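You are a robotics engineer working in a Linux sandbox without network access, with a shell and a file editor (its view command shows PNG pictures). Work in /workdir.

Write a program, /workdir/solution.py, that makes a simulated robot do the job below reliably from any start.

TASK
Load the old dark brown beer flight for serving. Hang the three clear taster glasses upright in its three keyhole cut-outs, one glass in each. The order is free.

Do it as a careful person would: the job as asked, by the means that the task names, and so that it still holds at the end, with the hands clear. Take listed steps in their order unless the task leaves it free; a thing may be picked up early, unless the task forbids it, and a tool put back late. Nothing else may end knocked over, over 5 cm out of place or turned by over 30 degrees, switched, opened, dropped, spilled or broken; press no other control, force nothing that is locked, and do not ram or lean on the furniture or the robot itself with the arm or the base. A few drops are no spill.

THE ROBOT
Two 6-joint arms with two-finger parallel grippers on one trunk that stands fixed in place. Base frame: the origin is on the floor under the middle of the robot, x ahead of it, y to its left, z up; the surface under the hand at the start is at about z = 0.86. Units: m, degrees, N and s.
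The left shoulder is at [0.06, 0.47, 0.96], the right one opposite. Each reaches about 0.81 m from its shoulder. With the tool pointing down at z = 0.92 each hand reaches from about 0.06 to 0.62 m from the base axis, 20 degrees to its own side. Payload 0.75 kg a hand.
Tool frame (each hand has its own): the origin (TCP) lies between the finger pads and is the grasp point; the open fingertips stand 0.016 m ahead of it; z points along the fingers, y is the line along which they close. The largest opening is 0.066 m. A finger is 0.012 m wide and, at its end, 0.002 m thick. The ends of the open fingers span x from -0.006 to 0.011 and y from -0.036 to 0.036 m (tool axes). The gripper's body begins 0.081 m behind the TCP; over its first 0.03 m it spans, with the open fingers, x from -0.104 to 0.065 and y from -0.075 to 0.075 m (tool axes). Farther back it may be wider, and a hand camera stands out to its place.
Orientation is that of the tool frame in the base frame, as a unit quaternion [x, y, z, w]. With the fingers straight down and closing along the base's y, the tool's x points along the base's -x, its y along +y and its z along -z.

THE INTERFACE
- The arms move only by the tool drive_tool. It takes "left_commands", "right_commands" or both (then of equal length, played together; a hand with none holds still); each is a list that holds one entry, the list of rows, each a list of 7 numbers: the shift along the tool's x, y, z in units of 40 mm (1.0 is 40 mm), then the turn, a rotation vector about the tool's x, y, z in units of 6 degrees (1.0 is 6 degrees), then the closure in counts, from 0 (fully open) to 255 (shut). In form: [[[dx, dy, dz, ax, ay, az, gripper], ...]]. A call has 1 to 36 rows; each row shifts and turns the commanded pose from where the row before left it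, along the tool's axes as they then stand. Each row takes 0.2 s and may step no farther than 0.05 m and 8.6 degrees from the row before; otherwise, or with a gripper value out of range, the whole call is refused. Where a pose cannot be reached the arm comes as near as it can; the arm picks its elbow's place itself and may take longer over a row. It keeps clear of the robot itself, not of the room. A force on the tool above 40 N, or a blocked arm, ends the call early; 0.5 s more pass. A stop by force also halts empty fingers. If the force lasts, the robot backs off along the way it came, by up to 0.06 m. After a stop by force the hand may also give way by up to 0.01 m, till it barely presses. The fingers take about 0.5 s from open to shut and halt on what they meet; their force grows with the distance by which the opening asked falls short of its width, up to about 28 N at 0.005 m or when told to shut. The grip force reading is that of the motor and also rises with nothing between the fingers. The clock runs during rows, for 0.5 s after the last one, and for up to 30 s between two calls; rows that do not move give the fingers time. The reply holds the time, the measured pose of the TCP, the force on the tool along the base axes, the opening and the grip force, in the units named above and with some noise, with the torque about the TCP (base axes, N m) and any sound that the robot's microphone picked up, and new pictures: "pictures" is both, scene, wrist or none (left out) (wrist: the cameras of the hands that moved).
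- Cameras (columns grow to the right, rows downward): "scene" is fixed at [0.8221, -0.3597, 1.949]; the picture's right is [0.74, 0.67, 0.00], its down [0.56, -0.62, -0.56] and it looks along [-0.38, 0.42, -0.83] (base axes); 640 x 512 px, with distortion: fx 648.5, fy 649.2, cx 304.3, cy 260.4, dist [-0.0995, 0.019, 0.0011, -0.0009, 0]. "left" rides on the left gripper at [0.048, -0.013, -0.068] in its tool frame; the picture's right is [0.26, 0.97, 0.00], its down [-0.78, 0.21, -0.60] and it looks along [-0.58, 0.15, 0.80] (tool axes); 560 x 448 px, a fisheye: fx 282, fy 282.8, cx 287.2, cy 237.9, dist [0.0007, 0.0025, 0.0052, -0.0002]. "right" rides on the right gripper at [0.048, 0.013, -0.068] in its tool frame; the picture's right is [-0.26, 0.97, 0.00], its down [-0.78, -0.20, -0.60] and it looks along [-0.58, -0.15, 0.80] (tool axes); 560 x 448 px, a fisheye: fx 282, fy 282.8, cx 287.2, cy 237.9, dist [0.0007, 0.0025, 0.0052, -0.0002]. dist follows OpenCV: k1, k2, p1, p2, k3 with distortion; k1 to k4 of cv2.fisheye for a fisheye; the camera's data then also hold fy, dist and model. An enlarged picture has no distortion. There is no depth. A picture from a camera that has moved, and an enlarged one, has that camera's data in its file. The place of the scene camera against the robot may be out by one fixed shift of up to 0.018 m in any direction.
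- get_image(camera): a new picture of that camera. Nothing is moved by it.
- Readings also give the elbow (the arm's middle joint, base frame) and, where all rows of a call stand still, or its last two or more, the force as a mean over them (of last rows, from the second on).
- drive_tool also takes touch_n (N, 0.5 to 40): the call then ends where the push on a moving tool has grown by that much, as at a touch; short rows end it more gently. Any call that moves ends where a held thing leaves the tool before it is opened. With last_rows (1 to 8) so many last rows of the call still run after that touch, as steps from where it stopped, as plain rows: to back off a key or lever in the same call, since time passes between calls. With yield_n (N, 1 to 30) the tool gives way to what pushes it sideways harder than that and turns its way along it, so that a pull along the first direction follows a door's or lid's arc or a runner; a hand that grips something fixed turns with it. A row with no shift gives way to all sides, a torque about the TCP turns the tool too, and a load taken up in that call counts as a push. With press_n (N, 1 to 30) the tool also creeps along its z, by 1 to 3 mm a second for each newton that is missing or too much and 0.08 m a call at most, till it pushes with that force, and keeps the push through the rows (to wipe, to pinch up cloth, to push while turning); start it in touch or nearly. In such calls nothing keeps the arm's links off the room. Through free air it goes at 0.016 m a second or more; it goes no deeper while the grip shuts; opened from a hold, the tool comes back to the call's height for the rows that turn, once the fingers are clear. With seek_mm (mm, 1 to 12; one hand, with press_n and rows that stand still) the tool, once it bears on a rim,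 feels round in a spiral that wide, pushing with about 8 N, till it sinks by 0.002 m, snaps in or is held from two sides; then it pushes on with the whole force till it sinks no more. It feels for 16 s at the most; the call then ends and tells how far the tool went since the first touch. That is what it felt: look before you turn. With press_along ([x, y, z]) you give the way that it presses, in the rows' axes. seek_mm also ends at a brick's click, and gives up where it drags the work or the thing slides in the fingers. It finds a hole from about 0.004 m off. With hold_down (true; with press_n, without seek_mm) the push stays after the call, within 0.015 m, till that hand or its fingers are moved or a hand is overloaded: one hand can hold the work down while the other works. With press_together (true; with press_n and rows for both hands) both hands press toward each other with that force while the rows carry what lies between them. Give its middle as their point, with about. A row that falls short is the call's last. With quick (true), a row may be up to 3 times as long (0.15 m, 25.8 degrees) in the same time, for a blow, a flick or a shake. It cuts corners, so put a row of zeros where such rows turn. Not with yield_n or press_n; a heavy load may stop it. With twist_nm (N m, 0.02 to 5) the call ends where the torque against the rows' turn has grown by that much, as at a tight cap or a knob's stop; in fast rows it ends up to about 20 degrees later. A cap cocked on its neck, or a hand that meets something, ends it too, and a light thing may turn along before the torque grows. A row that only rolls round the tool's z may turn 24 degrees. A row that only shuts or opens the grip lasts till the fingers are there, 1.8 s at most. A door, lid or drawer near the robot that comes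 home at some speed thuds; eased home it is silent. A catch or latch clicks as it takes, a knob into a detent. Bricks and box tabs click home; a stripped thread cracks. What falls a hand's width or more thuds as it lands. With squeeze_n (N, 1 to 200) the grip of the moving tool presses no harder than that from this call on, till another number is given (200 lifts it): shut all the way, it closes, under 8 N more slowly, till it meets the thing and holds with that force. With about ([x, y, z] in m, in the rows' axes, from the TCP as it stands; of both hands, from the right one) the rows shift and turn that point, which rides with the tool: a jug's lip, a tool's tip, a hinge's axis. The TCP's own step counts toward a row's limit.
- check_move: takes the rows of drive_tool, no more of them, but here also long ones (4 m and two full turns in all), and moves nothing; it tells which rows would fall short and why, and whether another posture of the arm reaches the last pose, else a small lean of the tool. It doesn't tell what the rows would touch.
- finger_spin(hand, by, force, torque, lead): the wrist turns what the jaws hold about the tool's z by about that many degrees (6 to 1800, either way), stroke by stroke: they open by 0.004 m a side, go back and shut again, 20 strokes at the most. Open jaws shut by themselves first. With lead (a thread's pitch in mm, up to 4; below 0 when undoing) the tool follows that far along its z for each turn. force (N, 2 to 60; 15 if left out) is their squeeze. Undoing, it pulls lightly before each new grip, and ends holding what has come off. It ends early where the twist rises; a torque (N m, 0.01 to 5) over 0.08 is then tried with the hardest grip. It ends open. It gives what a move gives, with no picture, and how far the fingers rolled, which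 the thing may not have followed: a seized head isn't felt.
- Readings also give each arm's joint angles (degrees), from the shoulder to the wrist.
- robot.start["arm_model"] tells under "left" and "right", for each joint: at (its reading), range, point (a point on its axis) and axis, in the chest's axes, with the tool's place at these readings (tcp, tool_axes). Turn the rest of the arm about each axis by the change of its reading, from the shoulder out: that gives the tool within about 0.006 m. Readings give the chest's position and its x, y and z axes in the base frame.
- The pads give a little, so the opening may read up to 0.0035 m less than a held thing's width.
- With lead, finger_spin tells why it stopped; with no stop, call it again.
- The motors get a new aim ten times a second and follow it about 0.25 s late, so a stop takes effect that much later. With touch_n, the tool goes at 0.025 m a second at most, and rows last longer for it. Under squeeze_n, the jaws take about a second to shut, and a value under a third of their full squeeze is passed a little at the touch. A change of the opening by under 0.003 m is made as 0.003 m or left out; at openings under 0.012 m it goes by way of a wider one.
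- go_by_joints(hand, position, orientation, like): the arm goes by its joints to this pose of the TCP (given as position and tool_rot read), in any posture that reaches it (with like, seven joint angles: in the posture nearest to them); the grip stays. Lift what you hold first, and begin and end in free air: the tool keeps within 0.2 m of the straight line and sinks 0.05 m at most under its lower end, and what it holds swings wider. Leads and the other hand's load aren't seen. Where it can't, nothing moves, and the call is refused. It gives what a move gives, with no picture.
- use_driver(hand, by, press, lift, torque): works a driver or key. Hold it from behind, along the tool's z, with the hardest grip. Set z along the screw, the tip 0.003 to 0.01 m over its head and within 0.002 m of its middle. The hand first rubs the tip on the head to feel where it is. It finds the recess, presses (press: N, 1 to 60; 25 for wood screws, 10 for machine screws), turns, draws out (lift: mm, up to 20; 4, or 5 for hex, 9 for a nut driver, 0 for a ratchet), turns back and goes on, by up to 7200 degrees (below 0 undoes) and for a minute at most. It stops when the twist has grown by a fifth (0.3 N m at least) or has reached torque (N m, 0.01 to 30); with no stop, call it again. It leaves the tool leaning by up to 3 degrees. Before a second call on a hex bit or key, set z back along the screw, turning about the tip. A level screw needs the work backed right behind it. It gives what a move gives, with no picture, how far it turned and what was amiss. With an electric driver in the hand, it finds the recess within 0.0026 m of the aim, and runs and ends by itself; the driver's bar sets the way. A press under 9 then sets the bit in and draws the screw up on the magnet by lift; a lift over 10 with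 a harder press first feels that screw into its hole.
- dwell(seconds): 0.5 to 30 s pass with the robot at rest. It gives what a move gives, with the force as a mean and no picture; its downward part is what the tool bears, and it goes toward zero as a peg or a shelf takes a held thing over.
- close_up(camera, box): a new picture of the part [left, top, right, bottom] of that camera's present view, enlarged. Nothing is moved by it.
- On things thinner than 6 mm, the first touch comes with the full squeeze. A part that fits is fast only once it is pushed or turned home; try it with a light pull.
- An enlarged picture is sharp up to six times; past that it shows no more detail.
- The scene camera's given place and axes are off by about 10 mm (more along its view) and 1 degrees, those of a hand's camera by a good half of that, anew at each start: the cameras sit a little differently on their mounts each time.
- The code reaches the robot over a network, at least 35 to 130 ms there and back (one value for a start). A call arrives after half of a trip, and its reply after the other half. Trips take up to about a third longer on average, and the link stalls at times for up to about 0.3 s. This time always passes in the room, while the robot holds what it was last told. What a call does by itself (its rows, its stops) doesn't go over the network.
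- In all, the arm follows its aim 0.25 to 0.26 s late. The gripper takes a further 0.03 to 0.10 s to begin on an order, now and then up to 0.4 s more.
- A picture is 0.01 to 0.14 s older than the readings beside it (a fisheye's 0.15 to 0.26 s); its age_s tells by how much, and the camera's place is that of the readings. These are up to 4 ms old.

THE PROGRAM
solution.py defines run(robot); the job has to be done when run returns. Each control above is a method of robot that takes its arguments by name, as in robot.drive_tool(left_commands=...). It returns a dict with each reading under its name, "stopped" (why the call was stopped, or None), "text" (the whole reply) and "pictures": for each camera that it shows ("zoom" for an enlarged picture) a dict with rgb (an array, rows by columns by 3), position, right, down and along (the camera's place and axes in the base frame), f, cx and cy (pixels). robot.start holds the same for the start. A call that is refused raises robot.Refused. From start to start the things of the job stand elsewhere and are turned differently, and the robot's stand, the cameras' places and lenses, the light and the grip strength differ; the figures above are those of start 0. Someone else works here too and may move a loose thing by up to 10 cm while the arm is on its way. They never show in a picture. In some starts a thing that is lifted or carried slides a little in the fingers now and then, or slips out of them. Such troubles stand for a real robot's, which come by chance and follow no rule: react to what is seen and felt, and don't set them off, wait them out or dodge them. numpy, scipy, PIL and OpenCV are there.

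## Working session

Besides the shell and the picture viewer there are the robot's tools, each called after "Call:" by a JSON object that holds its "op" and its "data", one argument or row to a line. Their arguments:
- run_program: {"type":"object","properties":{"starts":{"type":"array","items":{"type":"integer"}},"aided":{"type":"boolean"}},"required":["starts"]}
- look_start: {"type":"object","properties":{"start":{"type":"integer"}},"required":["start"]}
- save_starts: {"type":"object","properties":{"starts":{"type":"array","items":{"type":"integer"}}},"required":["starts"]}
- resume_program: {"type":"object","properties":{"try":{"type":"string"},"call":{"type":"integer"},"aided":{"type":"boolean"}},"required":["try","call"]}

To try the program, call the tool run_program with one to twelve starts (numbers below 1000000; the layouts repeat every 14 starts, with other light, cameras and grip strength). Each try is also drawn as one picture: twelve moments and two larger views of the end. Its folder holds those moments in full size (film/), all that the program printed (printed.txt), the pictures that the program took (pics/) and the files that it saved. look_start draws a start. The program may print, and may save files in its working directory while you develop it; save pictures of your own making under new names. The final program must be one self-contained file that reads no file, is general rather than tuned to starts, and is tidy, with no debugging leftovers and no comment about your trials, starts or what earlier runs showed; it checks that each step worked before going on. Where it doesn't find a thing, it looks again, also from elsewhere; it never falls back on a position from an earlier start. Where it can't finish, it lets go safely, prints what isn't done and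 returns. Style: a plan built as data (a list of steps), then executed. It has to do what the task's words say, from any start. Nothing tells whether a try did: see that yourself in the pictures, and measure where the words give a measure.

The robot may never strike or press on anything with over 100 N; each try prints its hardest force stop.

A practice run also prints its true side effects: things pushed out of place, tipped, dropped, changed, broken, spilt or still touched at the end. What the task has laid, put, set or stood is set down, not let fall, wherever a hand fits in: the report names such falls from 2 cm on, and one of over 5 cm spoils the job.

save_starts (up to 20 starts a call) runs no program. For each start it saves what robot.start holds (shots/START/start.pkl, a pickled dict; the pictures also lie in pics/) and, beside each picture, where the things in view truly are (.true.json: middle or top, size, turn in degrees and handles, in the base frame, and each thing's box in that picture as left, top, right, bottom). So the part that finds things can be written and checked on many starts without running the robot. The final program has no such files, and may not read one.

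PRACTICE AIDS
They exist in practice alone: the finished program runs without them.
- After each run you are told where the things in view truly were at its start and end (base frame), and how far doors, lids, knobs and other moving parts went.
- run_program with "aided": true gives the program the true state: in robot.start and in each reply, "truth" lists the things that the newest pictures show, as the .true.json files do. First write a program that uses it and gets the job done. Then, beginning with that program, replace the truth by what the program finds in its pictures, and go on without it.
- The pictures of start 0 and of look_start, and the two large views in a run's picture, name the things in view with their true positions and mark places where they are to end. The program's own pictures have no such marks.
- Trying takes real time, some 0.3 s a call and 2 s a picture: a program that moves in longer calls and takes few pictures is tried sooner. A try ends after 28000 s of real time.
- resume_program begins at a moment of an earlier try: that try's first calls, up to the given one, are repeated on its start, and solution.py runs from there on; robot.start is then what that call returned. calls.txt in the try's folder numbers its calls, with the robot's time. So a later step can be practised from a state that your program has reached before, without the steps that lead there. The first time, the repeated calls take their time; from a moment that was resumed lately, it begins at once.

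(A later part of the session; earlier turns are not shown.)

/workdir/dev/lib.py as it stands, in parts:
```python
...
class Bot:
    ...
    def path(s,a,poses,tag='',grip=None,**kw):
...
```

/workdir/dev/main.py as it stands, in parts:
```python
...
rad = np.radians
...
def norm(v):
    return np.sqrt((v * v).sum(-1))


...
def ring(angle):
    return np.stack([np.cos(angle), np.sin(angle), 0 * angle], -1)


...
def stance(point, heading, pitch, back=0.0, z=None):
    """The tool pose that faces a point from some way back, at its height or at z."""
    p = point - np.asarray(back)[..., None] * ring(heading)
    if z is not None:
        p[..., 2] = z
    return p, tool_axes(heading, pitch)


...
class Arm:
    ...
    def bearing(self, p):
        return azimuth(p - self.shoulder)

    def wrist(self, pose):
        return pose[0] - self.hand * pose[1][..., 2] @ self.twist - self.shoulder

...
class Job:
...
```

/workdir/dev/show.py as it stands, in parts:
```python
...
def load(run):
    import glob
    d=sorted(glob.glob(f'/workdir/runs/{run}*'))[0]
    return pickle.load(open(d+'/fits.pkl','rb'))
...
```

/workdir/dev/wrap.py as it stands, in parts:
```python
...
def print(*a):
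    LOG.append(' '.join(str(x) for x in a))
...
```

Call:
{"op": "run_program", "data": {
  "starts": [34,35,36,37,38,40],
  "aided": true
}}

```text
start 34: the program crashed; ended at 0 s after 0 calls; force stops 0; side effects: none; picture: runs/025_start34/film.png
truly, at the start (base frame, m): taster glass middle [0.353, 0.251, 0.913], turned 91.0 degrees; old beer flight first keyhole top [0.602, 0.14, 0.906], turned -90.0 degrees; taster glass middle [0.405, -0.016, 0.913], turned 45.0 degrees; old beer flight second keyhole top [0.602, 0.05, 0.906], turned -90.0 degrees; taster glass middle [0.425, -0.202, 0.913], turned -117.0 degrees; old beer flight third keyhole top [0.601, -0.04, 0.906], turned -90.0 degrees; grimy carriage bolt middle [0.577, 0.185, 0.917], turned -90.0 degrees; small-headed carriage bolt middle [0.575, -0.083, 0.917], turned -90.0 degrees; old beer flight middle [0.633, 0.05, 0.959], turned -90.0 degrees; top tool drawer middle [0.452, 0.019, 0.713], slid to 0.0 (shut 0.0, open 0.36)
truly, at the end (base frame, m): taster glass middle [0.353, 0.251, 0.913], turned 91.0 degrees; old beer flight first keyhole top [0.602, 0.14, 0.906], turned -90.0 degrees; taster glass middle [0.405, -0.016, 0.913], turned 45.0 degrees; old beer flight second keyhole top [0.602, 0.05, 0.906], turned -90.0 degrees; taster glass middle [0.425, -0.202, 0.913], turned -117.0 degrees; old beer flight third keyhole top [0.601, -0.04, 0.906], turned -90.0 degrees; grimy carriage bolt middle [0.577, 0.185, 0.917], turned -90.0 degrees; small-headed carriage bolt middle [0.575, -0.083, 0.917], turned -90.0 degrees; old beer flight middle [0.633, 0.05, 0.959], turned -90.0 degrees; top tool drawer middle [0.452, 0.019, 0.713], slid to 0.0 (shut 0.0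, open 0.36)
truly, parts that move: top tool drawer slides from 0 (shut) to 360 (open) mm: 0 at the start, 0 to 0 on the way, 0 at the end
Traceback (most recent call last):
  File "/workdir/dev/wrap.py", line 82, in run
    if KNOCK: knock(P)
              ~~~~~^^^
  File "/workdir/dev/wrap.py", line 31, in knock
    hole=[np.array(t['centre']) for t in P.truth if 'second keyhole' in t['name']][0]
                   ~^^^^^^^^^^
KeyError: 'centre'

start 35: the program crashed; ended at 0 s after 0 calls; force stops 0; side effects: none; picture: runs/025_start35/film.png
truly, at the start (base frame, m): taster glass middle [0.44, 0.32, 0.913], turned 103.0 degrees; old beer flight first keyhole top [0.602, 0.19, 0.906], turned -90.0 degrees; taster glass middle [0.405, -0.122, 0.913], turned -68.0 degrees; old beer flight second keyhole top [0.602, 0.1, 0.906], turned -90.0 degrees; taster glass middle [0.526, -0.172, 0.913], turned -44.0 degrees; old beer flight third keyhole top [0.601, 0.01, 0.906], turned -90.0 degrees; small-headed carriage bolt middle [0.575, -0.033, 0.917], turned -90.0 degrees; grimy carriage bolt middle [0.577, 0.235, 0.917], turned -90.0 degrees; old beer flight middle [0.633, 0.1, 0.959], turned -90.0 degrees; top tool drawer middle [0.452, 0.069, 0.713], slid to 0.0 (shut 0.0, open 0.36); grimy carriage bolt middle [0.691, -0.025, 0.917], turned -90.0 degrees
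truly, at the end (base frame, m): taster glass middle [0.44, 0.32, 0.913], turned 103.0 degrees; old beer flight first keyhole top [0.602, 0.19, 0.906], turned -90.0 degrees; taster glass middle [0.405, -0.122, 0.913], turned -68.0 degrees; old beer flight second keyhole top [0.602, 0.1, 0.906], turned -90.0 degrees; taster glass middle [0.526, -0.172, 0.913], turned -44.0 degrees; old beer flight third keyhole top [0.601, 0.01, 0.906], turned -90.0 degrees; small-headed carriage bolt middle [0.575, -0.033, 0.917], turned -90.0 degrees; grimy carriage bolt middle [0.577, 0.235, 0.917], turned -90.0 degrees; old beer flight middle [0.633, 0.1, 0.959], turned -90.0 degrees; top tool drawer middle [0.452, 0.069, 0.713], slid to 0.0 (shut 0.0, open 0.36); grimy carriage bolt middle [0.691, -0.025, 0.917], turned -90.0 degrees
truly, parts that move: top tool drawer slides from 0 (shut) to 360 (open) mm: 0 at the start, 0 to 0 on the way, 0 at the end
Traceback (most recent call last):
  File "/workdir/dev/wrap.py", line 82, in run
    if KNOCK: knock(P)
              ~~~~~^^^
  File "/workdir/dev/wrap.py", line 31, in knock
    hole=[np.array(t['centre']) for t in P.truth if 'second keyhole' in t['name']][0]
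                   ~^^^^^^^^^^
KeyError: 'centre'

start 36: the program crashed; ended at 0 s after 0 calls; force stops 0; side effects: none; picture: runs/025_start36/film.png
truly, at the start (base frame, m): taster glass middle [0.364, 0.184, 0.913], turned -37.0 degrees; old beer flight first keyhole top [0.602, 0.19, 0.906], turned -90.0 degrees; taster glass middle [0.338, 0.076, 0.913], turned 121.0 degrees; old beer flight second keyhole top [0.602, 0.1, 0.906], turned -90.0 degrees; taster glass middle [0.382, -0.083, 0.913], turned 75.0 degrees; old beer flight third keyhole top [0.601, 0.01, 0.906], turned -90.0 degrees; work light button middle [0.51, 0.418, 1.153], slid to -0.0 (shut 0.0, open 0.002); grimy carriage bolt middle [0.577, 0.235, 0.917], turned -90.0 degrees; small-headed carriage bolt middle [0.575, -0.033, 0.917], turned -90.0 degrees; old beer flight middle [0.633, 0.1, 0.959], turned -90.0 degrees; top tool drawer middle [0.452, 0.069, 0.713], slid to 0.0 (shut 0.0, open 0.36); grimy carriage bolt middle [0.693, 0.233, 0.917], turned -90.0 degrees; grimy carriage bolt middle [0.691, -0.025, 0.917], turned -90.0 degrees
truly, at the end (base frame, m): taster glass middle [0.364, 0.184, 0.913], turned -37.0 degrees; old beer flight first keyhole top [0.602, 0.19, 0.906], turned -90.0 degrees; taster glass middle [0.338, 0.076, 0.913], turned 121.0 degrees; old beer flight second keyhole top [0.602, 0.1, 0.906], turned -90.0 degrees; taster glass middle [0.382, -0.083, 0.913], turned 75.0 degrees; old beer flight third keyhole top [0.601, 0.01, 0.906], turned -90.0 degrees; work light button middle [0.51, 0.418, 1.153], slid to -0.0 (shut 0.0, open 0.002); grimy carriage bolt middle [0.577, 0.235, 0.917], turned -90.0 degrees; small-headed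 carriage bolt middle [0.575, -0.033, 0.917], turned -90.0 degrees; old beer flight middle [0.633, 0.1, 0.959], turned -90.0 degrees; top tool drawer middle [0.452, 0.069, 0.713], slid to 0.0 (shut 0.0, open 0.36); grimy carriage bolt middle [0.693, 0.233, 0.917], turned -90.0 degrees; grimy carriage bolt middle [0.691, -0.025, 0.917], turned -90.0 degrees
truly, parts that move: work light button slides from 0 (shut) to 2 (open) mm: -0 at the start, -0 to -0 on the way, -0 at the end; top tool drawer slides from 0 (shut) to 360 (open) mm: 0 at the start, 0 to 0 on the way, 0 at the end
Traceback (most recent call last):
  File "/workdir/dev/wrap.py", line 82, in run
    if KNOCK: knock(P)
              ~~~~~^^^
  File "/workdir/dev/wrap.py", line 31, in knock
    hole=[np.array(t['centre']) for t in P.truth if 'second keyhole' in t['name']][0]
                   ~^^^^^^^^^^
KeyError: 'centre'

start 37: the program crashed; ended at 0 s after 0 calls; force stops 0; side effects: none; picture: runs/025_start37/film.png
truly, at the start (base frame, m): taster glass middle [0.421, 0.355, 0.913], turned -115.0 degrees; old beer flight first keyhole top [0.602, 0.24, 0.906], turned -90.0 degrees; taster glass middle [0.393, 0.137, 0.913], turned -82.0 degrees; taster glass middle [0.484, -0.03, 0.913], turned 0.0 degrees; old beer flight third keyhole top [0.601, 0.06, 0.906], turned -90.0 degrees; work light button middle [0.51, 0.468, 1.153], slid to -0.0 (shut 0.0, open 0.002); grimy carriage bolt middle [0.577, 0.285, 0.917], turned -90.0 degrees; small-headed carriage bolt middle [0.575, 0.017, 0.917], turned -90.0 degrees; old beer flight middle [0.633, 0.15, 0.959], turned -90.0 degrees; grimy carriage bolt middle [0.693, 0.283, 0.917], turned -90.0 degrees; grimy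 carriage bolt middle [0.691, 0.025, 0.917], turned -90.0 degrees; top tool drawer middle [0.452, 0.119, 0.713], slid to 0.0 (shut 0.0, open 0.36)
truly, at the end (base frame, m): taster glass middle [0.421, 0.355, 0.913], turned -115.0 degrees; old beer flight first keyhole top [0.602, 0.24, 0.906], turned -90.0 degrees; taster glass middle [0.393, 0.137, 0.913], turned -82.0 degrees; taster glass middle [0.484, -0.03, 0.913], turned 0.0 degrees; old beer flight third keyhole top [0.601, 0.06, 0.906], turned -90.0 degrees; work light button middle [0.51, 0.468, 1.153], slid to -0.0 (shut 0.0, open 0.002); grimy carriage bolt middle [0.577, 0.285, 0.917], turned -90.0 degrees; small-headed carriage bolt middle [0.575, 0.017, 0.917], turned -90.0 degrees; old beer flight middle [0.633, 0.15, 0.959], turned -90.0 degrees; grimy carriage bolt middle [0.693, 0.283, 0.917], turned -90.0 degrees; grimy carriage bolt middle [0.691, 0.025, 0.917], turned -90.0 degrees; top tool drawer middle [0.452, 0.119, 0.713], slid to 0.0 (shut 0.0, open 0.36)
truly, parts that move: work light button slides from 0 (shut) to 2 (open) mm: -0 at the start, -0 to -0 on the way, -0 at the end; top tool drawer slides from 0 (shut) to 360 (open) mm: 0 at the start, 0 to 0 on the way, 0 at the end
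Traceback (most recent call last):
  File "/workdir/dev/wrap.py", line 82, in run
    if KNOCK: knock(P)
              ~~~~~^^^
  File "/workdir/dev/wrap.py", line 31, in knock
    hole=[np.array(t['centre']) for t in P.truth if 'second keyhole' in t['name']][0]
         ~~~~~~~~~~~~~~~~~~~~~~~~~~~~~~~~~~~~~~~~~~~~~~~~~~~~~~~~~~~~~~~~~~~~~~~~~^^^
IndexError: list index out of range

start 38: the program crashed; ended at 0 s after 0 calls; force stops 0; side effects: none; picture: runs/025_start38/film.png
truly, at the start (base frame, m): taster glass middle [0.353, 0.19, 0.913], turned 137.0 degrees; old beer flight first keyhole top [0.552, 0.19, 0.906], turned -90.0 degrees; taster glass middle [0.42, -0.011, 0.913], turned -17.0 degrees; taster glass middle [0.491, -0.174, 0.913], turned -162.0 degrees; old beer flight third keyhole top [0.551, 0.01, 0.906], turned -90.0 degrees; grimy carriage bolt middle [0.527, 0.234, 0.917], turned -90.0 degrees; small-headed carriage bolt middle [0.525, -0.033, 0.917], turned -90.0 degrees; old beer flight middle [0.583, 0.1, 0.959], turned -90.0 degrees; grimy carriage bolt middle [0.643, 0.233, 0.917], turned -90.0 degrees; grimy carriage bolt middle [0.641, -0.025, 0.917], turned -90.0 degrees; top tool drawer middle [0.402, 0.069, 0.713], slid to 0.0 (shut 0.0, open 0.36); first toolbox latch middle [0.756, 0.162, 0.958], turned to -0.0 degrees (shut 0.0, open 80.0)
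truly, at the end (base frame, m): taster glass middle [0.353, 0.19, 0.913], turned 137.0 degrees; old beer flight first keyhole top [0.552, 0.19, 0.906], turned -90.0 degrees; taster glass middle [0.42, -0.011, 0.913], turned -17.0 degrees; taster glass middle [0.491, -0.174, 0.913], turned -162.0 degrees; old beer flight third keyhole top [0.551, 0.01, 0.906], turned -90.0 degrees; grimy carriage bolt middle [0.527, 0.234, 0.917], turned -90.0 degrees; small-headed carriage bolt middle [0.525, -0.033, 0.917], turned -90.0 degrees; old beer flight middle [0.583, 0.1, 0.959], turned -90.0 degrees; grimy carriage bolt middle [0.643, 0.233, 0.917], turned -90.0 degrees; grimy carriage bolt middle [0.641, -0.025, 0.917], turned -90.0 degrees; top tool drawer middle [0.402, 0.069, 0.713], slid to 0.0 (shut 0.0, open 0.36); first toolbox latch middle [0.756, 0.162, 0.958], turned to -0.0 degrees (shut 0.0, open 80.0)
truly, parts that move: top tool drawer slides from 0 (shut) to 360 (open) mm: 0 at the start, 0 to 0 on the way, 0 at the end; first toolbox latch turns from 0 (shut) to 80 (open) degrees: -0 at the start, -0 to -0 on the way, -0 at the end
Traceback (most recent call last):
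  File "/workdir/dev/wrap.py", line 82, in run
    if KNOCK: knock(P)
              ~~~~~^^^
  File "/workdir/dev/wrap.py", line 31, in knock
    hole=[np.array(t['centre']) for t in P.truth if 'second keyhole' in t['name']][0]
         ~~~~~~~~~~~~~~~~~~~~~~~~~~~~~~~~~~~~~~~~~~~~~~~~~~~~~~~~~~~~~~~~~~~~~~~~~^^^
IndexError: list index out of range

start 40: the program crashed; ended at 0 s after 0 calls; force stops 0; side effects: none; picture: runs/025_start40/film.png
truly, at the start (base frame, m): taster glass middle [0.441, 0.289, 0.913], turned -132.0 degrees; old beer flight first keyhole top [0.552, 0.14, 0.906], turned -90.0 degrees; taster glass middle [0.305, 0.064, 0.913], turned -28.0 degrees; old beer flight second keyhole top [0.552, 0.05, 0.906], turned -90.0 degrees; taster glass middle [0.344, -0.17, 0.913], turned -167.0 degrees; old beer flight third keyhole top [0.551, -0.04, 0.906], turned -90.0 degrees; small-headed carriage bolt middle [0.525, -0.083, 0.917], turned -90.0 degrees; grimy carriage bolt middle [0.527, 0.184, 0.917], turned -90.0 degrees; old beer flight middle [0.583, 0.05, 0.959], turned -90.0 degrees; grimy carriage bolt middle [0.641, -0.075, 0.917], turned -90.0 degrees; top tool drawer middle [0.402, 0.019, 0.713], slid to 0.0 (shut 0.0, open 0.36); grimy carriage bolt middle [0.643, 0.183, 0.917], turned -90.0 degrees
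truly, at the end (base frame, m): taster glass middle [0.441, 0.289, 0.913], turned -132.0 degrees; old beer flight first keyhole top [0.552, 0.14, 0.906], turned -90.0 degrees; taster glass middle [0.305, 0.064, 0.913], turned -28.0 degrees; old beer flight second keyhole top [0.552, 0.05, 0.906], turned -90.0 degrees; taster glass middle [0.344, -0.17, 0.913], turned -167.0 degrees; old beer flight third keyhole top [0.551, -0.04, 0.906], turned -90.0 degrees; small-headed carriage bolt middle [0.525, -0.083, 0.917], turned -90.0 degrees; grimy carriage bolt middle [0.527, 0.184, 0.917], turned -90.0 degrees; old beer flight middle [0.583, 0.05, 0.959], turned -90.0 degrees; grimy carriage bolt middle [0.641, -0.075, 0.917], turned -90.0 degrees; top tool drawer middle [0.402, 0.019, 0.713], slid to 0.0 (shut 0.0, open 0.36); grimy carriage bolt middle [0.643, 0.183, 0.917], turned -90.0 degrees
truly, parts that move: top tool drawer slides from 0 (shut) to 360 (open) mm: 0 at the start, 0 to 0 on the way, 0 at the end
Traceback (most recent call last):
  File "/workdir/dev/wrap.py", line 82, in run
    if KNOCK: knock(P)
              ~~~~~^^^
  File "/workdir/dev/wrap.py", line 31, in knock
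    hole=[np.array(t['centre']) for t in P.truth if 'second keyhole' in t['name']][0]
                   ~^^^^^^^^^^
KeyError: 'centre'
```

```bash
cd /workdir; sed -i "s|hole=\[np.array(t\['centre'\]) for t in P.truth if 'second keyhole' in t\['name'\]\]\[0\]|hole=[np.array(t['centre'])-[0.031,0,0] for t in P.truth if t['name']=='old beer flight'][0]|" dev/wrap.py; sed -n 29,42p dev/wrap.py; python - <<'E'
import sys,pickle,json; sys.path.insert(0,'dev')
import numpy as np, main as M
class R: pass
for i in (34,35,36,37,38,40,41,42,43,44):
    r=R(); r.start=pickle.load(open(f'shots/{i}/start.pkl','rb')); job=M.Job(r); T=json.load(open(f'shots/{i}/pics/000_scene.true.json'))['things']
    rng=np.random.default_rng(int(abs(r.start['left_position'][0])*1e4+abs(r.start['right_position'][1])*1e4))
    G=[np.array(t['centre']) for t in T if 'glass' in t['name']]
    hole=[np.array(t['centre'])-[0.031,0,0] for t in T if t['name']=='old beer flight'][0]
    for n in range(500):
        k=rng.integers(len(G)); a=rng.uniform(0,2*np.pi); d=M.ring(a); g=G[k]; arm=min(job.arms,key=lambda A:M.norm(A.shoulder-g))
        end=g+0.13*d; rel=end-hole
        if rel[1]>0.24 or rel[0]<-0.28 or (rel[0]>-0.1) or any(M.norm(g+t*d-o)<0.085 for t in (-0.06,0.05,0.1,0.14) for j,o in enumerate(G) if j!=k): continue
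        b=arm.bearing(g); poses=[M.stance(g+t*d,b,M.rad(60),0.0,z) for t,z in ((-0.07,1.03),(-0.07,0.962),(0.012,0.962),(0.012,1.03))]
        if max(M.norm(arm.wrist(p)) for p in poses)<0.58: break
    print(i,n,g,round(np.degrees(a)),arm.side)
E
```

```text
    job=M.Job(P); rng=np.random.default_rng(int(abs(P.start['left_position'][0])*1e4+abs(P.start['right_position'][1])*1e4))
    G=[np.array(t['centre']) for t in P.truth if 'glass' in t['name']]
    hole=[np.array(t['centre'])-[0.031,0,0] for t in P.truth if t['name']=='old beer flight'][0]
    for arm in job.arms: arm.leap(arm.post(0.27,10,70)); arm.park()
    while True:
        k=rng.integers(len(G)); a=rng.uniform(0,2*np.pi); d=M.ring(a); g=G[k]; arm=min(job.arms,key=lambda A:M.norm(A.shoulder-g))
        end=g+0.13*d; rel=end-hole
        if rel[1]>0.24 or rel[0]<-0.28 or (rel[0]>-0.1) or any(M.norm(g+t*d-o)<0.085 for t in (-0.06,0.05,0.1,0.14) for j,o in enumerate(G) if j!=k): continue
        b=arm.bearing(g); poses=[M.stance(g+t*d,b,M.rad(60),0.0,z) for t,z in ((-0.07,1.03),(-0.07,0.962),(0.012,0.962),(0.012,1.03))]
        if max(M.norm(arm.wrist(p)) for p in poses)<0.58: break
    loud('KNOCK',g,round(np.degrees(a)))
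    arm.jaws(255); arm.travel(poses[0]); arm.move(poses[1],step=0.012); arm.move(poses[2],step=0.012); arm.move(poses[3],step=0.012); arm.jaws(0); arm.park()
    P.get_image(camera='scene'); loud('NOW',[(t['centre'],t['tilt']) for t in P.truth if 'glass' in t['name']])
    P.start=dict(P.state,arm_model=P.start['arm_model'])
34 2 [0.353 0.251 0.913] 14 left
35 4 [ 0.405 -0.122  0.913] 262 right
36 4 [ 0.382 -0.083  0.913] 30 right
37 1 [0.393 0.137 0.913] 34 left
38 1 [0.353 0.19  0.913] 50 left
40 3 [0.305 0.064 0.913] 312 left
41 0 [ 0.505 -0.168  0.913] 99 right
42 1 [ 0.457 -0.13   0.913] 83 right
43 1 [0.35  0.194 0.913] 76 left
44 0 [ 0.403 -0.218  0.913] 227 right
```

Call:
{"op": "run_program", "data": {
  "starts": [34,35,36,37,40,41],
  "aided": true
}}

```text
start 34: the program ran to its end; ended at 664 s after 335 calls; force stops 0; side effects: none; picture: runs/026_start34/film.png
truly, at the start (base frame, m): taster glass middle [0.353, 0.251, 0.913], turned 91.0 degrees; old beer flight first keyhole top [0.602, 0.14, 0.906], turned -90.0 degrees; taster glass middle [0.405, -0.016, 0.913], turned 45.0 degrees; old beer flight second keyhole top [0.602, 0.05, 0.906], turned -90.0 degrees; taster glass middle [0.425, -0.202, 0.913], turned -117.0 degrees; old beer flight third keyhole top [0.601, -0.04, 0.906], turned -90.0 degrees; grimy carriage bolt middle [0.577, 0.185, 0.917], turned -90.0 degrees; small-headed carriage bolt middle [0.575, -0.083, 0.917], turned -90.0 degrees; old beer flight middle [0.633, 0.05, 0.959], turned -90.0 degrees; top tool drawer middle [0.452, 0.019, 0.713], slid to 0.0 (shut 0.0, open 0.36)
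truly, at the end (base frame, m): taster glass middle [0.599, 0.14, 0.963], turned 65.0 degrees; old beer flight first keyhole top [0.601, 0.14, 0.906], turned -90.0 degrees; taster glass middle [0.601, 0.049, 0.962], turned 47.0 degrees; old beer flight second keyhole top [0.601, 0.049, 0.906], turned -90.0 degrees; taster glass middle [0.6, -0.041, 0.963], turned -118.0 degrees; old beer flight third keyhole top [0.6, -0.041, 0.906], turned -90.0 degrees
truly, parts that move: top tool drawer slides from 0 (shut) to 360 (open) mm: 0 at the start, 0 to 0 on the way, 0 at the end; top supply drawer slides from 0 (shut) to 360 (open) mm: 0 at the start, 0 to 0 on the way, 0 at the end; first toolbox latch turns from 0 (shut) to 80 (open) degrees: -0 at the start, -0 to -0 on the way, -0 at the end; work light button slides from 0 (shut) to 2 (open) mm: -0 at the start, -0 to -0 on the way, -0 at the end; second toolbox latch turns from 0 (shut) to 80 (open) degrees: -0 at the start, -0 to -0 on the way, -0 at the end; middle tool drawer slides from 0 (shut) to 360 (open) mm: 0 at the start, 0 to 0 on the way, 0 at the end; toolbox handle turns from 0 (shut) to 90 (open) degrees: -0 at the start, -0 to -0 on the way, -0 at the end; toolbox lid turns from 0 (shut) to 100 (open) degrees: -0 at the start, -0 to -0 on the way, -0 at the end
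KNOCK [0.4 0.3 0.9] 14
NOW [([0.425, 0.266, 0.887], 83), ([0.405, -0.016, 0.913], 0), ([0.425, -0.202, 0.913], 0)]
STEP pick_up left #34
STEP take left #285
#335 Done: a glass hangs in each of the three keyholes.

start 35: the program ran to its end; ended at 787 s after 386 calls; force stops 0; side effects: none; picture: runs/026_start35/film.png
truly, at the start (base frame, m): taster glass middle [0.44, 0.32, 0.913], turned 103.0 degrees; old beer flight first keyhole top [0.602, 0.19, 0.906], turned -90.0 degrees; taster glass middle [0.405, -0.122, 0.913], turned -68.0 degrees; old beer flight second keyhole top [0.602, 0.1, 0.906], turned -90.0 degrees; taster glass middle [0.526, -0.172, 0.913], turned -44.0 degrees; old beer flight third keyhole top [0.601, 0.01, 0.906], turned -90.0 degrees; small-headed carriage bolt middle [0.575, -0.033, 0.917], turned -90.0 degrees; grimy carriage bolt middle [0.577, 0.235, 0.917], turned -90.0 degrees; old beer flight middle [0.633, 0.1, 0.959], turned -90.0 degrees; top tool drawer middle [0.452, 0.069, 0.713], slid to 0.0 (shut 0.0, open 0.36); grimy carriage bolt middle [0.691, -0.025, 0.917], turned -90.0 degrees
truly, at the end (base frame, m): taster glass middle [0.601, 0.19, 0.96], turned 100.0 degrees; old beer flight first keyhole top [0.602, 0.19, 0.906], turned -90.0 degrees; taster glass middle [0.601, 0.1, 0.962], turned 96.0 degrees; old beer flight second keyhole top [0.602, 0.1, 0.906], turned -90.0 degrees; taster glass middle [0.601, 0.01, 0.963], turned -11.0 degrees; old beer flight third keyhole top [0.601, 0.01, 0.906], turned -90.0 degrees
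truly, parts that move: top tool drawer slides from 0 (shut) to 360 (open) mm: 0 at the start, 0 to 0 on the way, 0 at the end; top supply drawer slides from 0 (shut) to 360 (open) mm: 0 at the start, 0 to 0 on the way, 0 at the end; second toolbox latch turns from 0 (shut) to 80 (open) degrees: -0 at the start, -0 to -0 on the way, -0 at the end; first toolbox latch turns from 0 (shut) to 80 (open) degrees: -0 at the start, -0 to -0 on the way, -0 at the end; work light button slides from 0 (shut) to 2 (open) mm: -0 at the start, -0 to -0 on the way, -0 at the end; middle tool drawer slides from 0 (shut) to 360 (open) mm: 0 at the start, 0 to 0 on the way, 0 at the end; toolbox handle turns from 0 (shut) to 90 (open) degrees: -0 at the start, -0 to -0 on the way, -0 at the end; toolbox lid turns from 0 (shut) to 100 (open) degrees: -0 at the start, -0 to -0 on the way, -0 at the end
KNOCK [ 0.4 -0.1  0.9] 262
NOW [([0.44, 0.32, 0.913], 0), ([0.411, -0.193, 0.887], 83), ([0.526, -0.172, 0.913], 0)]
STEP pick_up right #35
#112 Looking again, because the glass has slid in the fingers.
#285 Looking again, because the glass has slid in the fingers.
#386 Done: a glass hangs in each of the three keyholes.

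start 36: the program ran to its end; ended at 1010 s after 360 calls; force stops 0; side effects: none; picture: runs/026_start36/film.png
truly, at the start (base frame, m): taster glass middle [0.364, 0.184, 0.913], turned -37.0 degrees; old beer flight first keyhole top [0.602, 0.19, 0.906], turned -90.0 degrees; taster glass middle [0.338, 0.076, 0.913], turned 121.0 degrees; old beer flight second keyhole top [0.602, 0.1, 0.906], turned -90.0 degrees; taster glass middle [0.382, -0.083, 0.913], turned 75.0 degrees; old beer flight third keyhole top [0.601, 0.01, 0.906], turned -90.0 degrees; work light button middle [0.51, 0.418, 1.153], slid to -0.0 (shut 0.0, open 0.002); grimy carriage bolt middle [0.577, 0.235, 0.917], turned -90.0 degrees; small-headed carriage bolt middle [0.575, -0.033, 0.917], turned -90.0 degrees; old beer flight middle [0.633, 0.1, 0.959], turned -90.0 degrees; top tool drawer middle [0.452, 0.069, 0.713], slid to 0.0 (shut 0.0, open 0.36); grimy carriage bolt middle [0.693, 0.233, 0.917], turned -90.0 degrees; grimy carriage bolt middle [0.691, -0.025, 0.917], turned -90.0 degrees
truly, at the end (base frame, m): taster glass middle [0.602, 0.19, 0.962], turned 146.0 degrees; old beer flight first keyhole top [0.602, 0.19, 0.906], turned -90.0 degrees; taster glass middle [0.601, 0.1, 0.962], turned -18.0 degrees; old beer flight second keyhole top [0.602, 0.1, 0.906], turned -90.0 degrees; taster glass middle [0.601, 0.01, 0.962], turned 6.0 degrees; old beer flight third keyhole top [0.601, 0.01, 0.906], turned -90.0 degrees
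truly, parts that move: work light button slides from 0 (shut) to 2 (open) mm: -0 at the start, -0 to -0 on the way, -0 at the end; top tool drawer slides from 0 (shut) to 360 (open) mm: 0 at the start, 0 to 0 on the way, 0 at the end; top supply drawer slides from 0 (shut) to 360 (open) mm: 0 at the start, 0 to 0 on the way, 0 at the end; second toolbox latch turns from 0 (shut) to 80 (open) degrees: -0 at the start, -0 to -0 on the way, -0 at the end; first toolbox latch turns from 0 (shut) to 80 (open) degrees: -0 at the start, -0 to -0 on the way, -0 at the end; toolbox handle turns from 0 (shut) to 90 (open) degrees: -0 at the start, -0 to -0 on the way, -0 at the end; toolbox lid turns from 0 (shut) to 100 (open) degrees: -0 at the start, -0 to -0 on the way, -0 at the end; middle tool drawer slides from 0 (shut) to 360 (open) mm: 0 at the start, 0 to 0 on the way, 0 at the end
KNOCK [ 0.4 -0.1  0.9] 30
NOW [([0.364, 0.184, 0.913], 0), ([0.338, 0.076, 0.913], 0), ([0.434, -0.037, 0.887], 83)]
STEP pick_up left #239
#360 Done: a glass hangs in each of the three keyholes.

start 37: the program ran to its end; ended at 515 s after 239 calls; force stops 0; side effects: none; picture: runs/026_start37/film.png
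truly, at the start (base frame, m): taster glass middle [0.421, 0.355, 0.913], turned -115.0 degrees; old beer flight first keyhole top [0.602, 0.24, 0.906], turned -90.0 degrees; taster glass middle [0.393, 0.137, 0.913], turned -82.0 degrees; taster glass middle [0.484, -0.03, 0.913], turned 0.0 degrees; old beer flight third keyhole top [0.601, 0.06, 0.906], turned -90.0 degrees; work light button middle [0.51, 0.468, 1.153], slid to -0.0 (shut 0.0, open 0.002); grimy carriage bolt middle [0.577, 0.285, 0.917], turned -90.0 degrees; small-headed carriage bolt middle [0.575, 0.017, 0.917], turned -90.0 degrees; old beer flight middle [0.633, 0.15, 0.959], turned -90.0 degrees; grimy carriage bolt middle [0.693, 0.283, 0.917], turned -90.0 degrees; grimy carriage bolt middle [0.691, 0.025, 0.917], turned -90.0 degrees; top tool drawer middle [0.452, 0.119, 0.713], slid to 0.0 (shut 0.0, open 0.36)
truly, at the end (base frame, m): taster glass middle [0.599, 0.24, 0.965], turned 19.0 degrees; old beer flight first keyhole top [0.602, 0.24, 0.906], turned -90.0 degrees; taster glass middle [0.601, 0.15, 0.96], turned -79.0 degrees; old beer flight second keyhole top [0.602, 0.15, 0.906], turned -90.0 degrees; taster glass middle [0.601, 0.06, 0.963], turned -146.0 degrees; old beer flight third keyhole top [0.601, 0.06, 0.906], turned -90.0 degrees
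truly, parts that move: work light button slides from 0 (shut) to 2 (open) mm: -0 at the start, -0 to -0 on the way, -0 at the end; top tool drawer slides from 0 (shut) to 360 (open) mm: 0 at the start, 0 to 0 on the way, 0 at the end; top supply drawer slides from 0 (shut) to 360 (open) mm: 0 at the start, 0 to 0 on the way, 0 at the end; first toolbox latch turns from 0 (shut) to 80 (open) degrees: -0 at the start, -0 to -0 on the way, -0 at the end; second toolbox latch turns from 0 (shut) to 80 (open) degrees: -0 at the start, -0 to -0 on the way, -0 at the end; toolbox handle turns from 0 (shut) to 90 (open) degrees: -0 at the start, -0 to -0 on the way, -0 at the end
KNOCK [0.4 0.1 0.9] 34
NOW [([0.421, 0.355, 0.913], 0), ([0.458, 0.203, 0.913], 0), ([0.484, -0.03, 0.913], 0)]
#239 Done: a glass hangs in each of the three keyholes.

start 40: the program ran to its end; ended at 663 s after 315 calls; force stops 0; side effects: none; picture: runs/026_start40/film.png
truly, at the start (base frame, m): taster glass middle [0.441, 0.289, 0.913], turned -132.0 degrees; old beer flight first keyhole top [0.552, 0.14, 0.906], turned -90.0 degrees; taster glass middle [0.305, 0.064, 0.913], turned -28.0 degrees; old beer flight second keyhole top [0.552, 0.05, 0.906], turned -90.0 degrees; taster glass middle [0.344, -0.17, 0.913], turned -167.0 degrees; old beer flight third keyhole top [0.551, -0.04, 0.906], turned -90.0 degrees; small-headed carriage bolt middle [0.525, -0.083, 0.917], turned -90.0 degrees; grimy carriage bolt middle [0.527, 0.184, 0.917], turned -90.0 degrees; old beer flight middle [0.583, 0.05, 0.959], turned -90.0 degrees; grimy carriage bolt middle [0.641, -0.075, 0.917], turned -90.0 degrees; top tool drawer middle [0.402, 0.019, 0.713], slid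 to 0.0 (shut 0.0, open 0.36); grimy carriage bolt middle [0.643, 0.183, 0.917], turned -90.0 degrees
truly, at the end (base frame, m): taster glass middle [0.551, 0.14, 0.962], turned 108.0 degrees; old beer flight first keyhole top [0.552, 0.14, 0.906], turned -90.0 degrees; taster glass middle [0.551, 0.05, 0.962], turned -148.0 degrees; old beer flight second keyhole top [0.551, 0.05, 0.906], turned -90.0 degrees; taster glass middle [0.55, -0.04, 0.961], turned -175.0 degrees; old beer flight third keyhole top [0.551, -0.04, 0.906], turned -90.0 degrees
truly, parts that move: top tool drawer slides from 0 (shut) to 360 (open) mm: 0 at the start, 0 to 0 on the way, 0 at the end; first toolbox latch turns from 0 (shut) to 80 (open) degrees: -0 at the start, -0 to -0 on the way, -0 at the end; top supply drawer slides from 0 (shut) to 360 (open) mm: 0 at the start, 0 to 0 on the way, 0 at the end; second toolbox latch turns from 0 (shut) to 80 (open) degrees: -0 at the start, -0 to -0 on the way, -0 at the end; work light button slides from 0 (shut) to 2 (open) mm: -0 at the start, -0 to -0 on the way, -0 at the end; computer power button slides from 0 (shut) to 2 (open) mm: -0 at the start, -0 to -0 on the way, -0 at the end; toolbox handle turns from 0 (shut) to 90 (open) degrees: -0 at the start, -0 to -0 on the way, -0 at the end; toolbox lid turns from 0 (shut) to 100 (open) degrees: -0 at the start, -0 to -0 on the way, -0 at the end
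KNOCK [0.3 0.1 0.9] 312
NOW [([0.441, 0.289, 0.913], 0), ([0.339, 0.0, 0.887], 83), ([0.344, -0.17, 0.913], 0)]
STEP pick_up right #35
#74 Looking again, because the glass is not where it was.
STEP take left #265
#315 Done: a glass hangs in each of the three keyholes.

start 41: the program ran to its end; ended at 508 s after 232 calls; force stops 0; side effects: none; picture: runs/026_start41/film.png
truly, at the start (base frame, m): taster glass middle [0.325, 0.212, 0.913], turned 118.0 degrees; old beer flight first keyhole top [0.602, 0.19, 0.906], turned -90.0 degrees; taster glass middle [0.333, -0.087, 0.913], turned 167.0 degrees; old beer flight second keyhole top [0.602, 0.1, 0.906], turned -90.0 degrees; taster glass middle [0.505, -0.168, 0.913], turned 109.0 degrees; old beer flight third keyhole top [0.601, 0.01, 0.906], turned -90.0 degrees; small-headed carriage bolt middle [0.575, -0.033, 0.917], turned -90.0 degrees; grimy carriage bolt middle [0.577, 0.235, 0.917], turned -90.0 degrees; old beer flight middle [0.633, 0.1, 0.959], turned -90.0 degrees; top tool drawer middle [0.452, 0.069, 0.713], slid to 0.0 (shut 0.0, open 0.36); grimy carriage bolt middle [0.691, -0.025, 0.917], turned -90.0 degrees
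truly, at the end (base frame, m): taster glass middle [0.6, 0.19, 0.96], turned -155.0 degrees; old beer flight first keyhole top [0.601, 0.19, 0.906], turned -90.0 degrees; taster glass middle [0.601, 0.099, 0.963], turned 137.0 degrees; old beer flight second keyhole top [0.601, 0.099, 0.906], turned -90.0 degrees; taster glass middle [0.6, 0.009, 0.963], turned 63.0 degrees; old beer flight third keyhole top [0.601, 0.009, 0.906], turned -90.0 degrees
truly, parts that move: top tool drawer slides from 0 (shut) to 360 (open) mm: 0 at the start, 0 to 0 on the way, 0 at the end; top supply drawer slides from 0 (shut) to 360 (open) mm: 0 at the start, 0 to 0 on the way, 0 at the end; second toolbox latch turns from 0 (shut) to 80 (open) degrees: -0 at the start, -0 to -0 on the way, -0 at the end; first toolbox latch turns from 0 (shut) to 80 (open) degrees: -0 at the start, -0 to -0 on the way, -0 at the end; toolbox handle turns from 0 (shut) to 90 (open) degrees: -0 at the start, -0 to -0 on the way, -0 at the end; toolbox lid turns from 0 (shut) to 100 (open) degrees: -0 at the start, -0 to -0 on the way, -0 at the end; work light button slides from 0 (shut) to 2 (open) mm: -0 at the start, -0 to -0 on the way, -0 at the end
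KNOCK [ 0.5 -0.2  0.9] 99
NOW [([0.325, 0.212, 0.913], 0), ([0.333, -0.087, 0.913], 0), ([0.462, -0.242, 0.913], 0)]
#232 Done: a glass hangs in each of the three keyholes.
```

```bash
cd /workdir; rm -f dev/KNOCK; ls dev/KNOCK; echo ==36; grep -E "survey/|PLAN|^     [a-z]+ (left|right) [^c]|STEP pick|Looking" runs/026_start36/log.txt | cut -c1-170 | head -70
```

```text
==36
  #32 t=113.5 survey/find_flight Flight s=0.70 d=[ 5.1  3.1 -3.1] tilt=[-0.3  0.3]
  #32 t=113.5 survey/find_flight Flight s=0.69 d=[  9.1 -73.3  -8.7] tilt=[-0.1  0.3]
  #32 t=113.5 survey/find_glasses Glass s=0.76 d=[ 2.5  8.2 -5.1] tilt=[-0.2 -0.5] E=[ 3.3  8.7 -5.6] true=[0.364, 0.184, 0.913] 0
  #32 t=113.5 survey/find_glasses Glass s=0.67 d=[  3.4  12.1 -10. ] tilt=[-0.3  0.1] E=[  5.2  16.2 -10.5] true=[0.338, 0.076, 0.913] 0
  #32 t=113.5 survey/find_glasses Glass s=0.74 d=[ -5.5 -30.2 -16.2] tilt=[-0.1  0.1] E=[  5.4  25.9 -16.7] true=[0.364, 0.184, 0.913] 0
  #32 t=113.5 survey/find_glasses Glass s=0.74 d=[21.1 47.5  5.5] tilt=[-0.5 -1.1] E=[ 1.6 -7.5  4.9] true=[0.364, 0.184, 0.913] 0
  #32 t=113.5 survey/find_glasses Glass s=0.49 d=[-22.4 -40.1 -43.4] tilt=[0.8 3.1] E=[  9.4  73.7 -44. ] true=[0.364, 0.184, 0.913] 0
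  #32 t=113.5 survey/find_glasses Glass s=0.59 d=[-6.8 -7.7  3. ] tilt=[ 4.5 56.6] E=[  7.3  40.2 -22.3] true=[0.338, 0.076, 0.913] 0
  #32 t=113.5 survey/find_glasses Glass s=0.52 d=[ 0.8 -9.2  6.5] tilt=[ 7.1 56.4] E=[  7.4  42.5 -18.9] true=[0.364, 0.184, 0.913] 0
  #32 t=113.5 survey/find_glasses Glass s=0.38 d=[ 5.6  0.  -0.1] tilt=[-30.7 -47.9] E=[273.4 108.2 -25.6] true=[0.364, 0.184, 0.913] 0
  #33 t=113.5 survey/find_glasses Glass s=0.82 d=[ 2.1  5.8 -9.6] tilt=[-0.2 -0.2] E=[  5.5  14.8 -10.1] true=[0.364, 0.184, 0.913] 0
  #34 t=113.5 survey/find_glasses Glass s=0.72 d=[ 1.4 -1.5 -8.3] tilt=[-0.6  0.2] E=[ 6.3 14.7 -8.8] true=[0.338, 0.076, 0.913] 0
  #36 t=113.5 survey/hangs Glass s=0.36 d=[  4.2 -19.8  -8.4] tilt=[ 0.5 27.4] E=[244.7  22.5  33.2] true=[0.364, 0.184, 0.913] 0
  #37 t=113.5 survey/hangs Glass s=0.28 d=[ -2.7 -30.6  -3.7] tilt=[ 7.2 27.2] E=[175.  142.4  63.6] true=[0.434, -0.037, 0.887] 83
  #38 t=113.5 survey/hangs Glass s=0.32 d=[ 10.9 -30.4  -0.3] tilt=[-3.8 34.1] E=[179.6  59.   63.3] true=[0.434, -0.037, 0.887] 83
  #43 t=144.7 survey/find_glasses Glass s=0.37 d=[-4.4 -4.2  2.4] tilt=[-0.2  0.7] E=[236.5 282.5   1.9] true=[0.364, 0.184, 0.913] 0
  #43 t=144.7 survey/find_glasses Glass s=0.38 d=[-12.2  20.5   6.9] tilt=[-49.4  28.5] E=[334.6  14.6 -19.7] true=[0.364, 0.184, 0.913] 0
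  #43 t=144.7 survey/find_glasses Glass s=0.42 d=[  7.8 -12.3 -13. ] tilt=[-56.7   5. ] E=[ 29.9 -18.7 -12.7] true=[0.434, -0.037, 0.887] 83
  #48 t=172.4 survey/find_glasses Glass s=0.68 d=[-32.6 -37.8 -11.2] tilt=[ 0.3 -0.2] E=[ 13.6  13.  -11.7] true=[0.364, 0.184, 0.913] 0
  #48 t=172.4 survey/find_glasses Glass s=0.43 d=[ 1.1  7.3 -0.3] tilt=[-26.9 -50.1] E=[ 72.5 353.4 -25.8] true=[0.364, 0.184, 0.913] 0
  #48 t=172.4 survey/find_glasses Glass s=0.37 d=[ 8.9 20.1 -1.7] tilt=[46.1 33.4] E=[531.1 442.7 -27.8] true=[0.364, 0.184, 0.913] 0
  #48 t=172.4 survey/find_glasses Glass s=0.40 d=[12.   2.9 -4.8] tilt=[-56.2  -9.2] E=[368.5  50.5 -30.8] true=[0.364, 0.184, 0.913] 0
  #53 t=197.4 survey/find_glasses Glass s=0.45 d=[-14.2 -17.3   2.9] tilt=[42.8 37.5] E=[-13.   -9.8   2.7] true=[0.434, -0.037, 0.887] 83
  #58 t=224.7 survey/find_glasses Glass s=0.38 d=[-9.9 -3.   1.6] tilt=[-54.8  15.1] E=[ 261.9 -288.2    1.9] true=[0.434, -0.037, 0.887] 83
PLAN 0.3s [605. 111. 969.] shift [ 6.6  3.6 13.6] mounts [array([-4.4,  1.2, -1.4]), array([ -2.3,   0.3, -10. ])]
     fetch left [370. 199. 860.] -32 30
     hang left 1 -12 30
     fetch left [345.  91. 860.] -38 30
     hang left 0 -11 30
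  #118 t=332.4 survey/find_flight Flight s=0.71 d=[ 5.9  4.3 -3.9] tilt=[-0.1  0.4]
  #118 t=332.4 survey/find_flight Flight s=0.70 d=[ 2.1 81.2  1.2] tilt=[-0.   0.4]
  #118 t=332.4 survey/find_flight Flight s=0.70 d=[ 10.3 -70.6 -10.4] tilt=[-0.1  0.3]
  #118 t=332.4 survey/find_glasses Glass s=0.80 d=[ 3.5 11.8 -9.4] tilt=[-0.3 -0.2] E=[ 5.3 15.7 -9.9] true=[0.338, 0.076, 0.913] 0
  #118 t=332.4 survey/find_glasses Glass s=0.46 d=[ 1.6  1.1 -0.3] tilt=[-0.2  0.2] E=[ 65.5 141.3 -50.8] true=[0.601, 0.1, 0.963] 0
  #118 t=332.4 survey/find_glasses Glass s=0.44 d=[ 19.3 -66.  -28.3] tilt=[-0.   1.8] E=[ 88.3 185.6 -78.8] true=[0.601, 0.1, 0.963] 0
  #118 t=332.4 survey/find_glasses Glass s=0.70 d=[  7.8 -14.7   8. ] tilt=[ 5.5 56.5] E=[  6.8  33.1 -16.9] true=[0.338, 0.076, 0.913] 0
  #118 t=332.4 survey/find_glasses Glass s=0.42 d=[ 9.1  2.  -0.3] tilt=[-31.7 -47.3] E=[ 55.1 194.7 -76.2] true=[0.601, 0.1, 0.963] 0
  #119 t=332.4 survey/find_glasses Glass s=0.87 d=[ 0.4 -5.6 -4.8] tilt=[-0.2 -0.2] E=[ 5.7 10.  -5.3] true=[0.338, 0.076, 0.913] 0
  #123 t=332.4 survey/hangs Glass s=0.33 d=[ 22.3 -26.3  -3.6] tilt=[-9.7 22.4] E=[ 17.3  96.5 -10.6] true=[0.601, 0.1, 0.963] 0
  #124 t=332.4 survey/hangs Glass s=0.32 d=[ 8.8 24.8 16.6] tilt=[-12.1 -14. ] E=[  3.5 -65.8  11.8] true=[0.601, 0.1, 0.963] 0
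  #129 t=363.4 survey/find_glasses Glass s=0.39 d=[ 2.1 -1.2 -5.7] tilt=[-48.6  29.6] E=[ 88.5  85.9 -81.4] true=[0.601, 0.1, 0.963] 0
  #129 t=363.4 survey/find_glasses Glass s=0.38 d=[  6.7 -13.2 -14.6] tilt=[-56.2   8.7] E=[ 21.2 -16.2 -14.3] true=[0.434, -0.037, 0.887] 83
  #134 t=391.6 survey/find_glasses Glass s=0.44 d=[-20.1  16.8 -10.1] tilt=[-0.6  0.3] E=[203.3  17.1 -60.6] true=[0.601, 0.1, 0.963] 0
  #134 t=391.6 survey/find_glasses Glass s=0.45 d=[-14.1 -15.9  11. ] tilt=[-28.9 -49.1] E=[ 81.4 383.1 -15.7] true=[0.338, 0.076, 0.913] 0
  #139 t=415.7 survey/find_glasses Glass s=0.38 d=[ 0.  -2.4  0.6] tilt=[-36.6 -43.6] E=[201.5 105.6 -75.2] true=[0.601, 0.1, 0.963] 0
  #144 t=443.4 survey/find_glasses Glass s=0.38 d=[-13.8  -3.9   5.5] tilt=[-56.9  -0.4] E=[105.  -56.2 -70.4] true=[0.601, 0.1, 0.963] 0
  #144 t=443.4 survey/find_glasses Glass s=0.39 d=[-16.2  -0.4   1.9] tilt=[-51.9 -23.2] E=[139.2 182.3 -73.4] true=[0.601, 0.1, 0.963] 0
  #201 t=548.9 survey/find_flight Flight s=0.70 d=[ 5.8  6.3 -5. ] tilt=[-0.3  0.4]
  #201 t=548.9 survey/find_flight Flight s=0.61 d=[-3.3 71.3  8.4] tilt=[-0.3  0.2]
  #201 t=548.9 survey/find_flight Flight s=0.70 d=[  8.8 -71.8  -9.3] tilt=[-0.3  0.4]
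  #201 t=548.9 survey/find_glasses Glass s=0.45 d=[-27.4 -26.6 -49.9] tilt=[-27.  -49.8] E=[  77.9  177.8 -123.7] true=[0.602, 0.19, 0.963] 3
  #202 t=548.9 survey/hangs Glass s=0.34 d=[ 8.7 20.7 16.1] tilt=[ -4.5 -13.8] E=[ 10.1 -67.6  12.4] true=[0.601, 0.1, 0.963] 0
  #207 t=575.9 survey/find_glasses Glass s=0.50 d=[-15.2 -19.8 -57.9] tilt=[1.7 0.9] E=[ 185.4   36.  -108.4] true=[0.601, 0.1, 0.963] 0
  #207 t=575.9 survey/find_glasses Glass s=0.40 d=[ 0.1 -0.  20.9] tilt=[-0.7 -0.5] E=[197.5  49.5 -29.6] true=[0.602, 0.19, 0.963] 3
  #207 t=575.9 survey/find_glasses Glass s=0.36 d=[29.9 -7.6 -6.5] tilt=[-46.1  33.3] E=[230.6  10.9 -82.3] true=[0.601, 0.1, 0.963] 0
  #212 t=603.0 survey/find_glasses Glass s=0.41 d=[ 5.2  4.6 -3.8] tilt=[-0.3  0.4] E=[-27.  354.9 -54.3] true=[0.602, 0.19, 0.963] 3
  #212 t=603.0 survey/find_glasses Glass s=0.42 d=[  7.9   7.2 -18.8] tilt=[-0.5 -0.2] E=[226.4   7.1 -69.3] true=[0.601, 0.1, 0.963] 0
  #222 t=652.0 survey/find_glasses Glass s=0.38 d=[1.7 2.6 4. ] tilt=[-49.  -28.9] E=[199.7  28.1 -72.1] true=[0.601, 0.1, 0.963] 0
  #223 t=652.0 survey/find_flight Flight s=0.70 d=[ 5.3  5.1 -4.3] tilt=[-0.2  0.4]
  #223 t=652.0 survey/find_flight Flight s=0.64 d=[-0.1 78.4  3.5] tilt=[ 0.3 -0. ]
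  #223 t=652.0 survey/find_flight Flight s=0.69 d=[  9.1 -71.5  -9.7] tilt=[-0.4  0.4]
  #223 t=652.0 survey/find_glasses Glass s=0.45 d=[-7.  -4.7  4.1] tilt=[-1.   0.3] E=[ 55.1  45.6 -46.4] true=[0.602, 0.19, 0.963] 3
  #223 t=652.0 survey/find_glasses Glass s=0.36 d=[-5.1 -8.2  9.6] tilt=[-36.3 -43.8] E=[ 99.6 217.7 -66.2] true=[0.602, 0.19, 0.963] 3
  #226 t=652.0 survey/hangs Glass s=0.31 d=[ 8.8 21.9 16.4] tilt=[ -4.1 -14.4] E=[ 10.1 -68.2  12.6] true=[0.601, 0.1, 0.963] 0
  #231 t=685.6 survey/find_glasses Glass s=0.37 d=[26.2 -9.3 23.3] tilt=[-0.9  0.2] E=[118.3  65.8 -27.2] true=[0.602, 0.19, 0.963] 3
  #236 t=712.1 survey/find_glasses Glass s=0.43 d=[13.4 12.  -8.5] tilt=[-29.5 -48.6] E=[-163.7  297.5  -84.2] true=[0.602, 0.19, 0.963] 3
  #239 t=733.5 survey/find_glasses Glass s=0.51 d=[13.9  8.2 -8.6] tilt=[41.4 39.3] E=[  5.8   9.3 -10. ] true=[0.434, -0.037, 0.887] 83
PLAN 0.2s [605. 113. 969.] shift [ 6.6  3.6 13.6] mounts [array([-4.4,  1.2, -1.4]), array([ -2.3,   0.3, -10. ])]
     stand left [456.  -8. 860.] -35 20
STEP pick_up left #239ls: cannot access 'dev/KNOCK': No such file or directory
```

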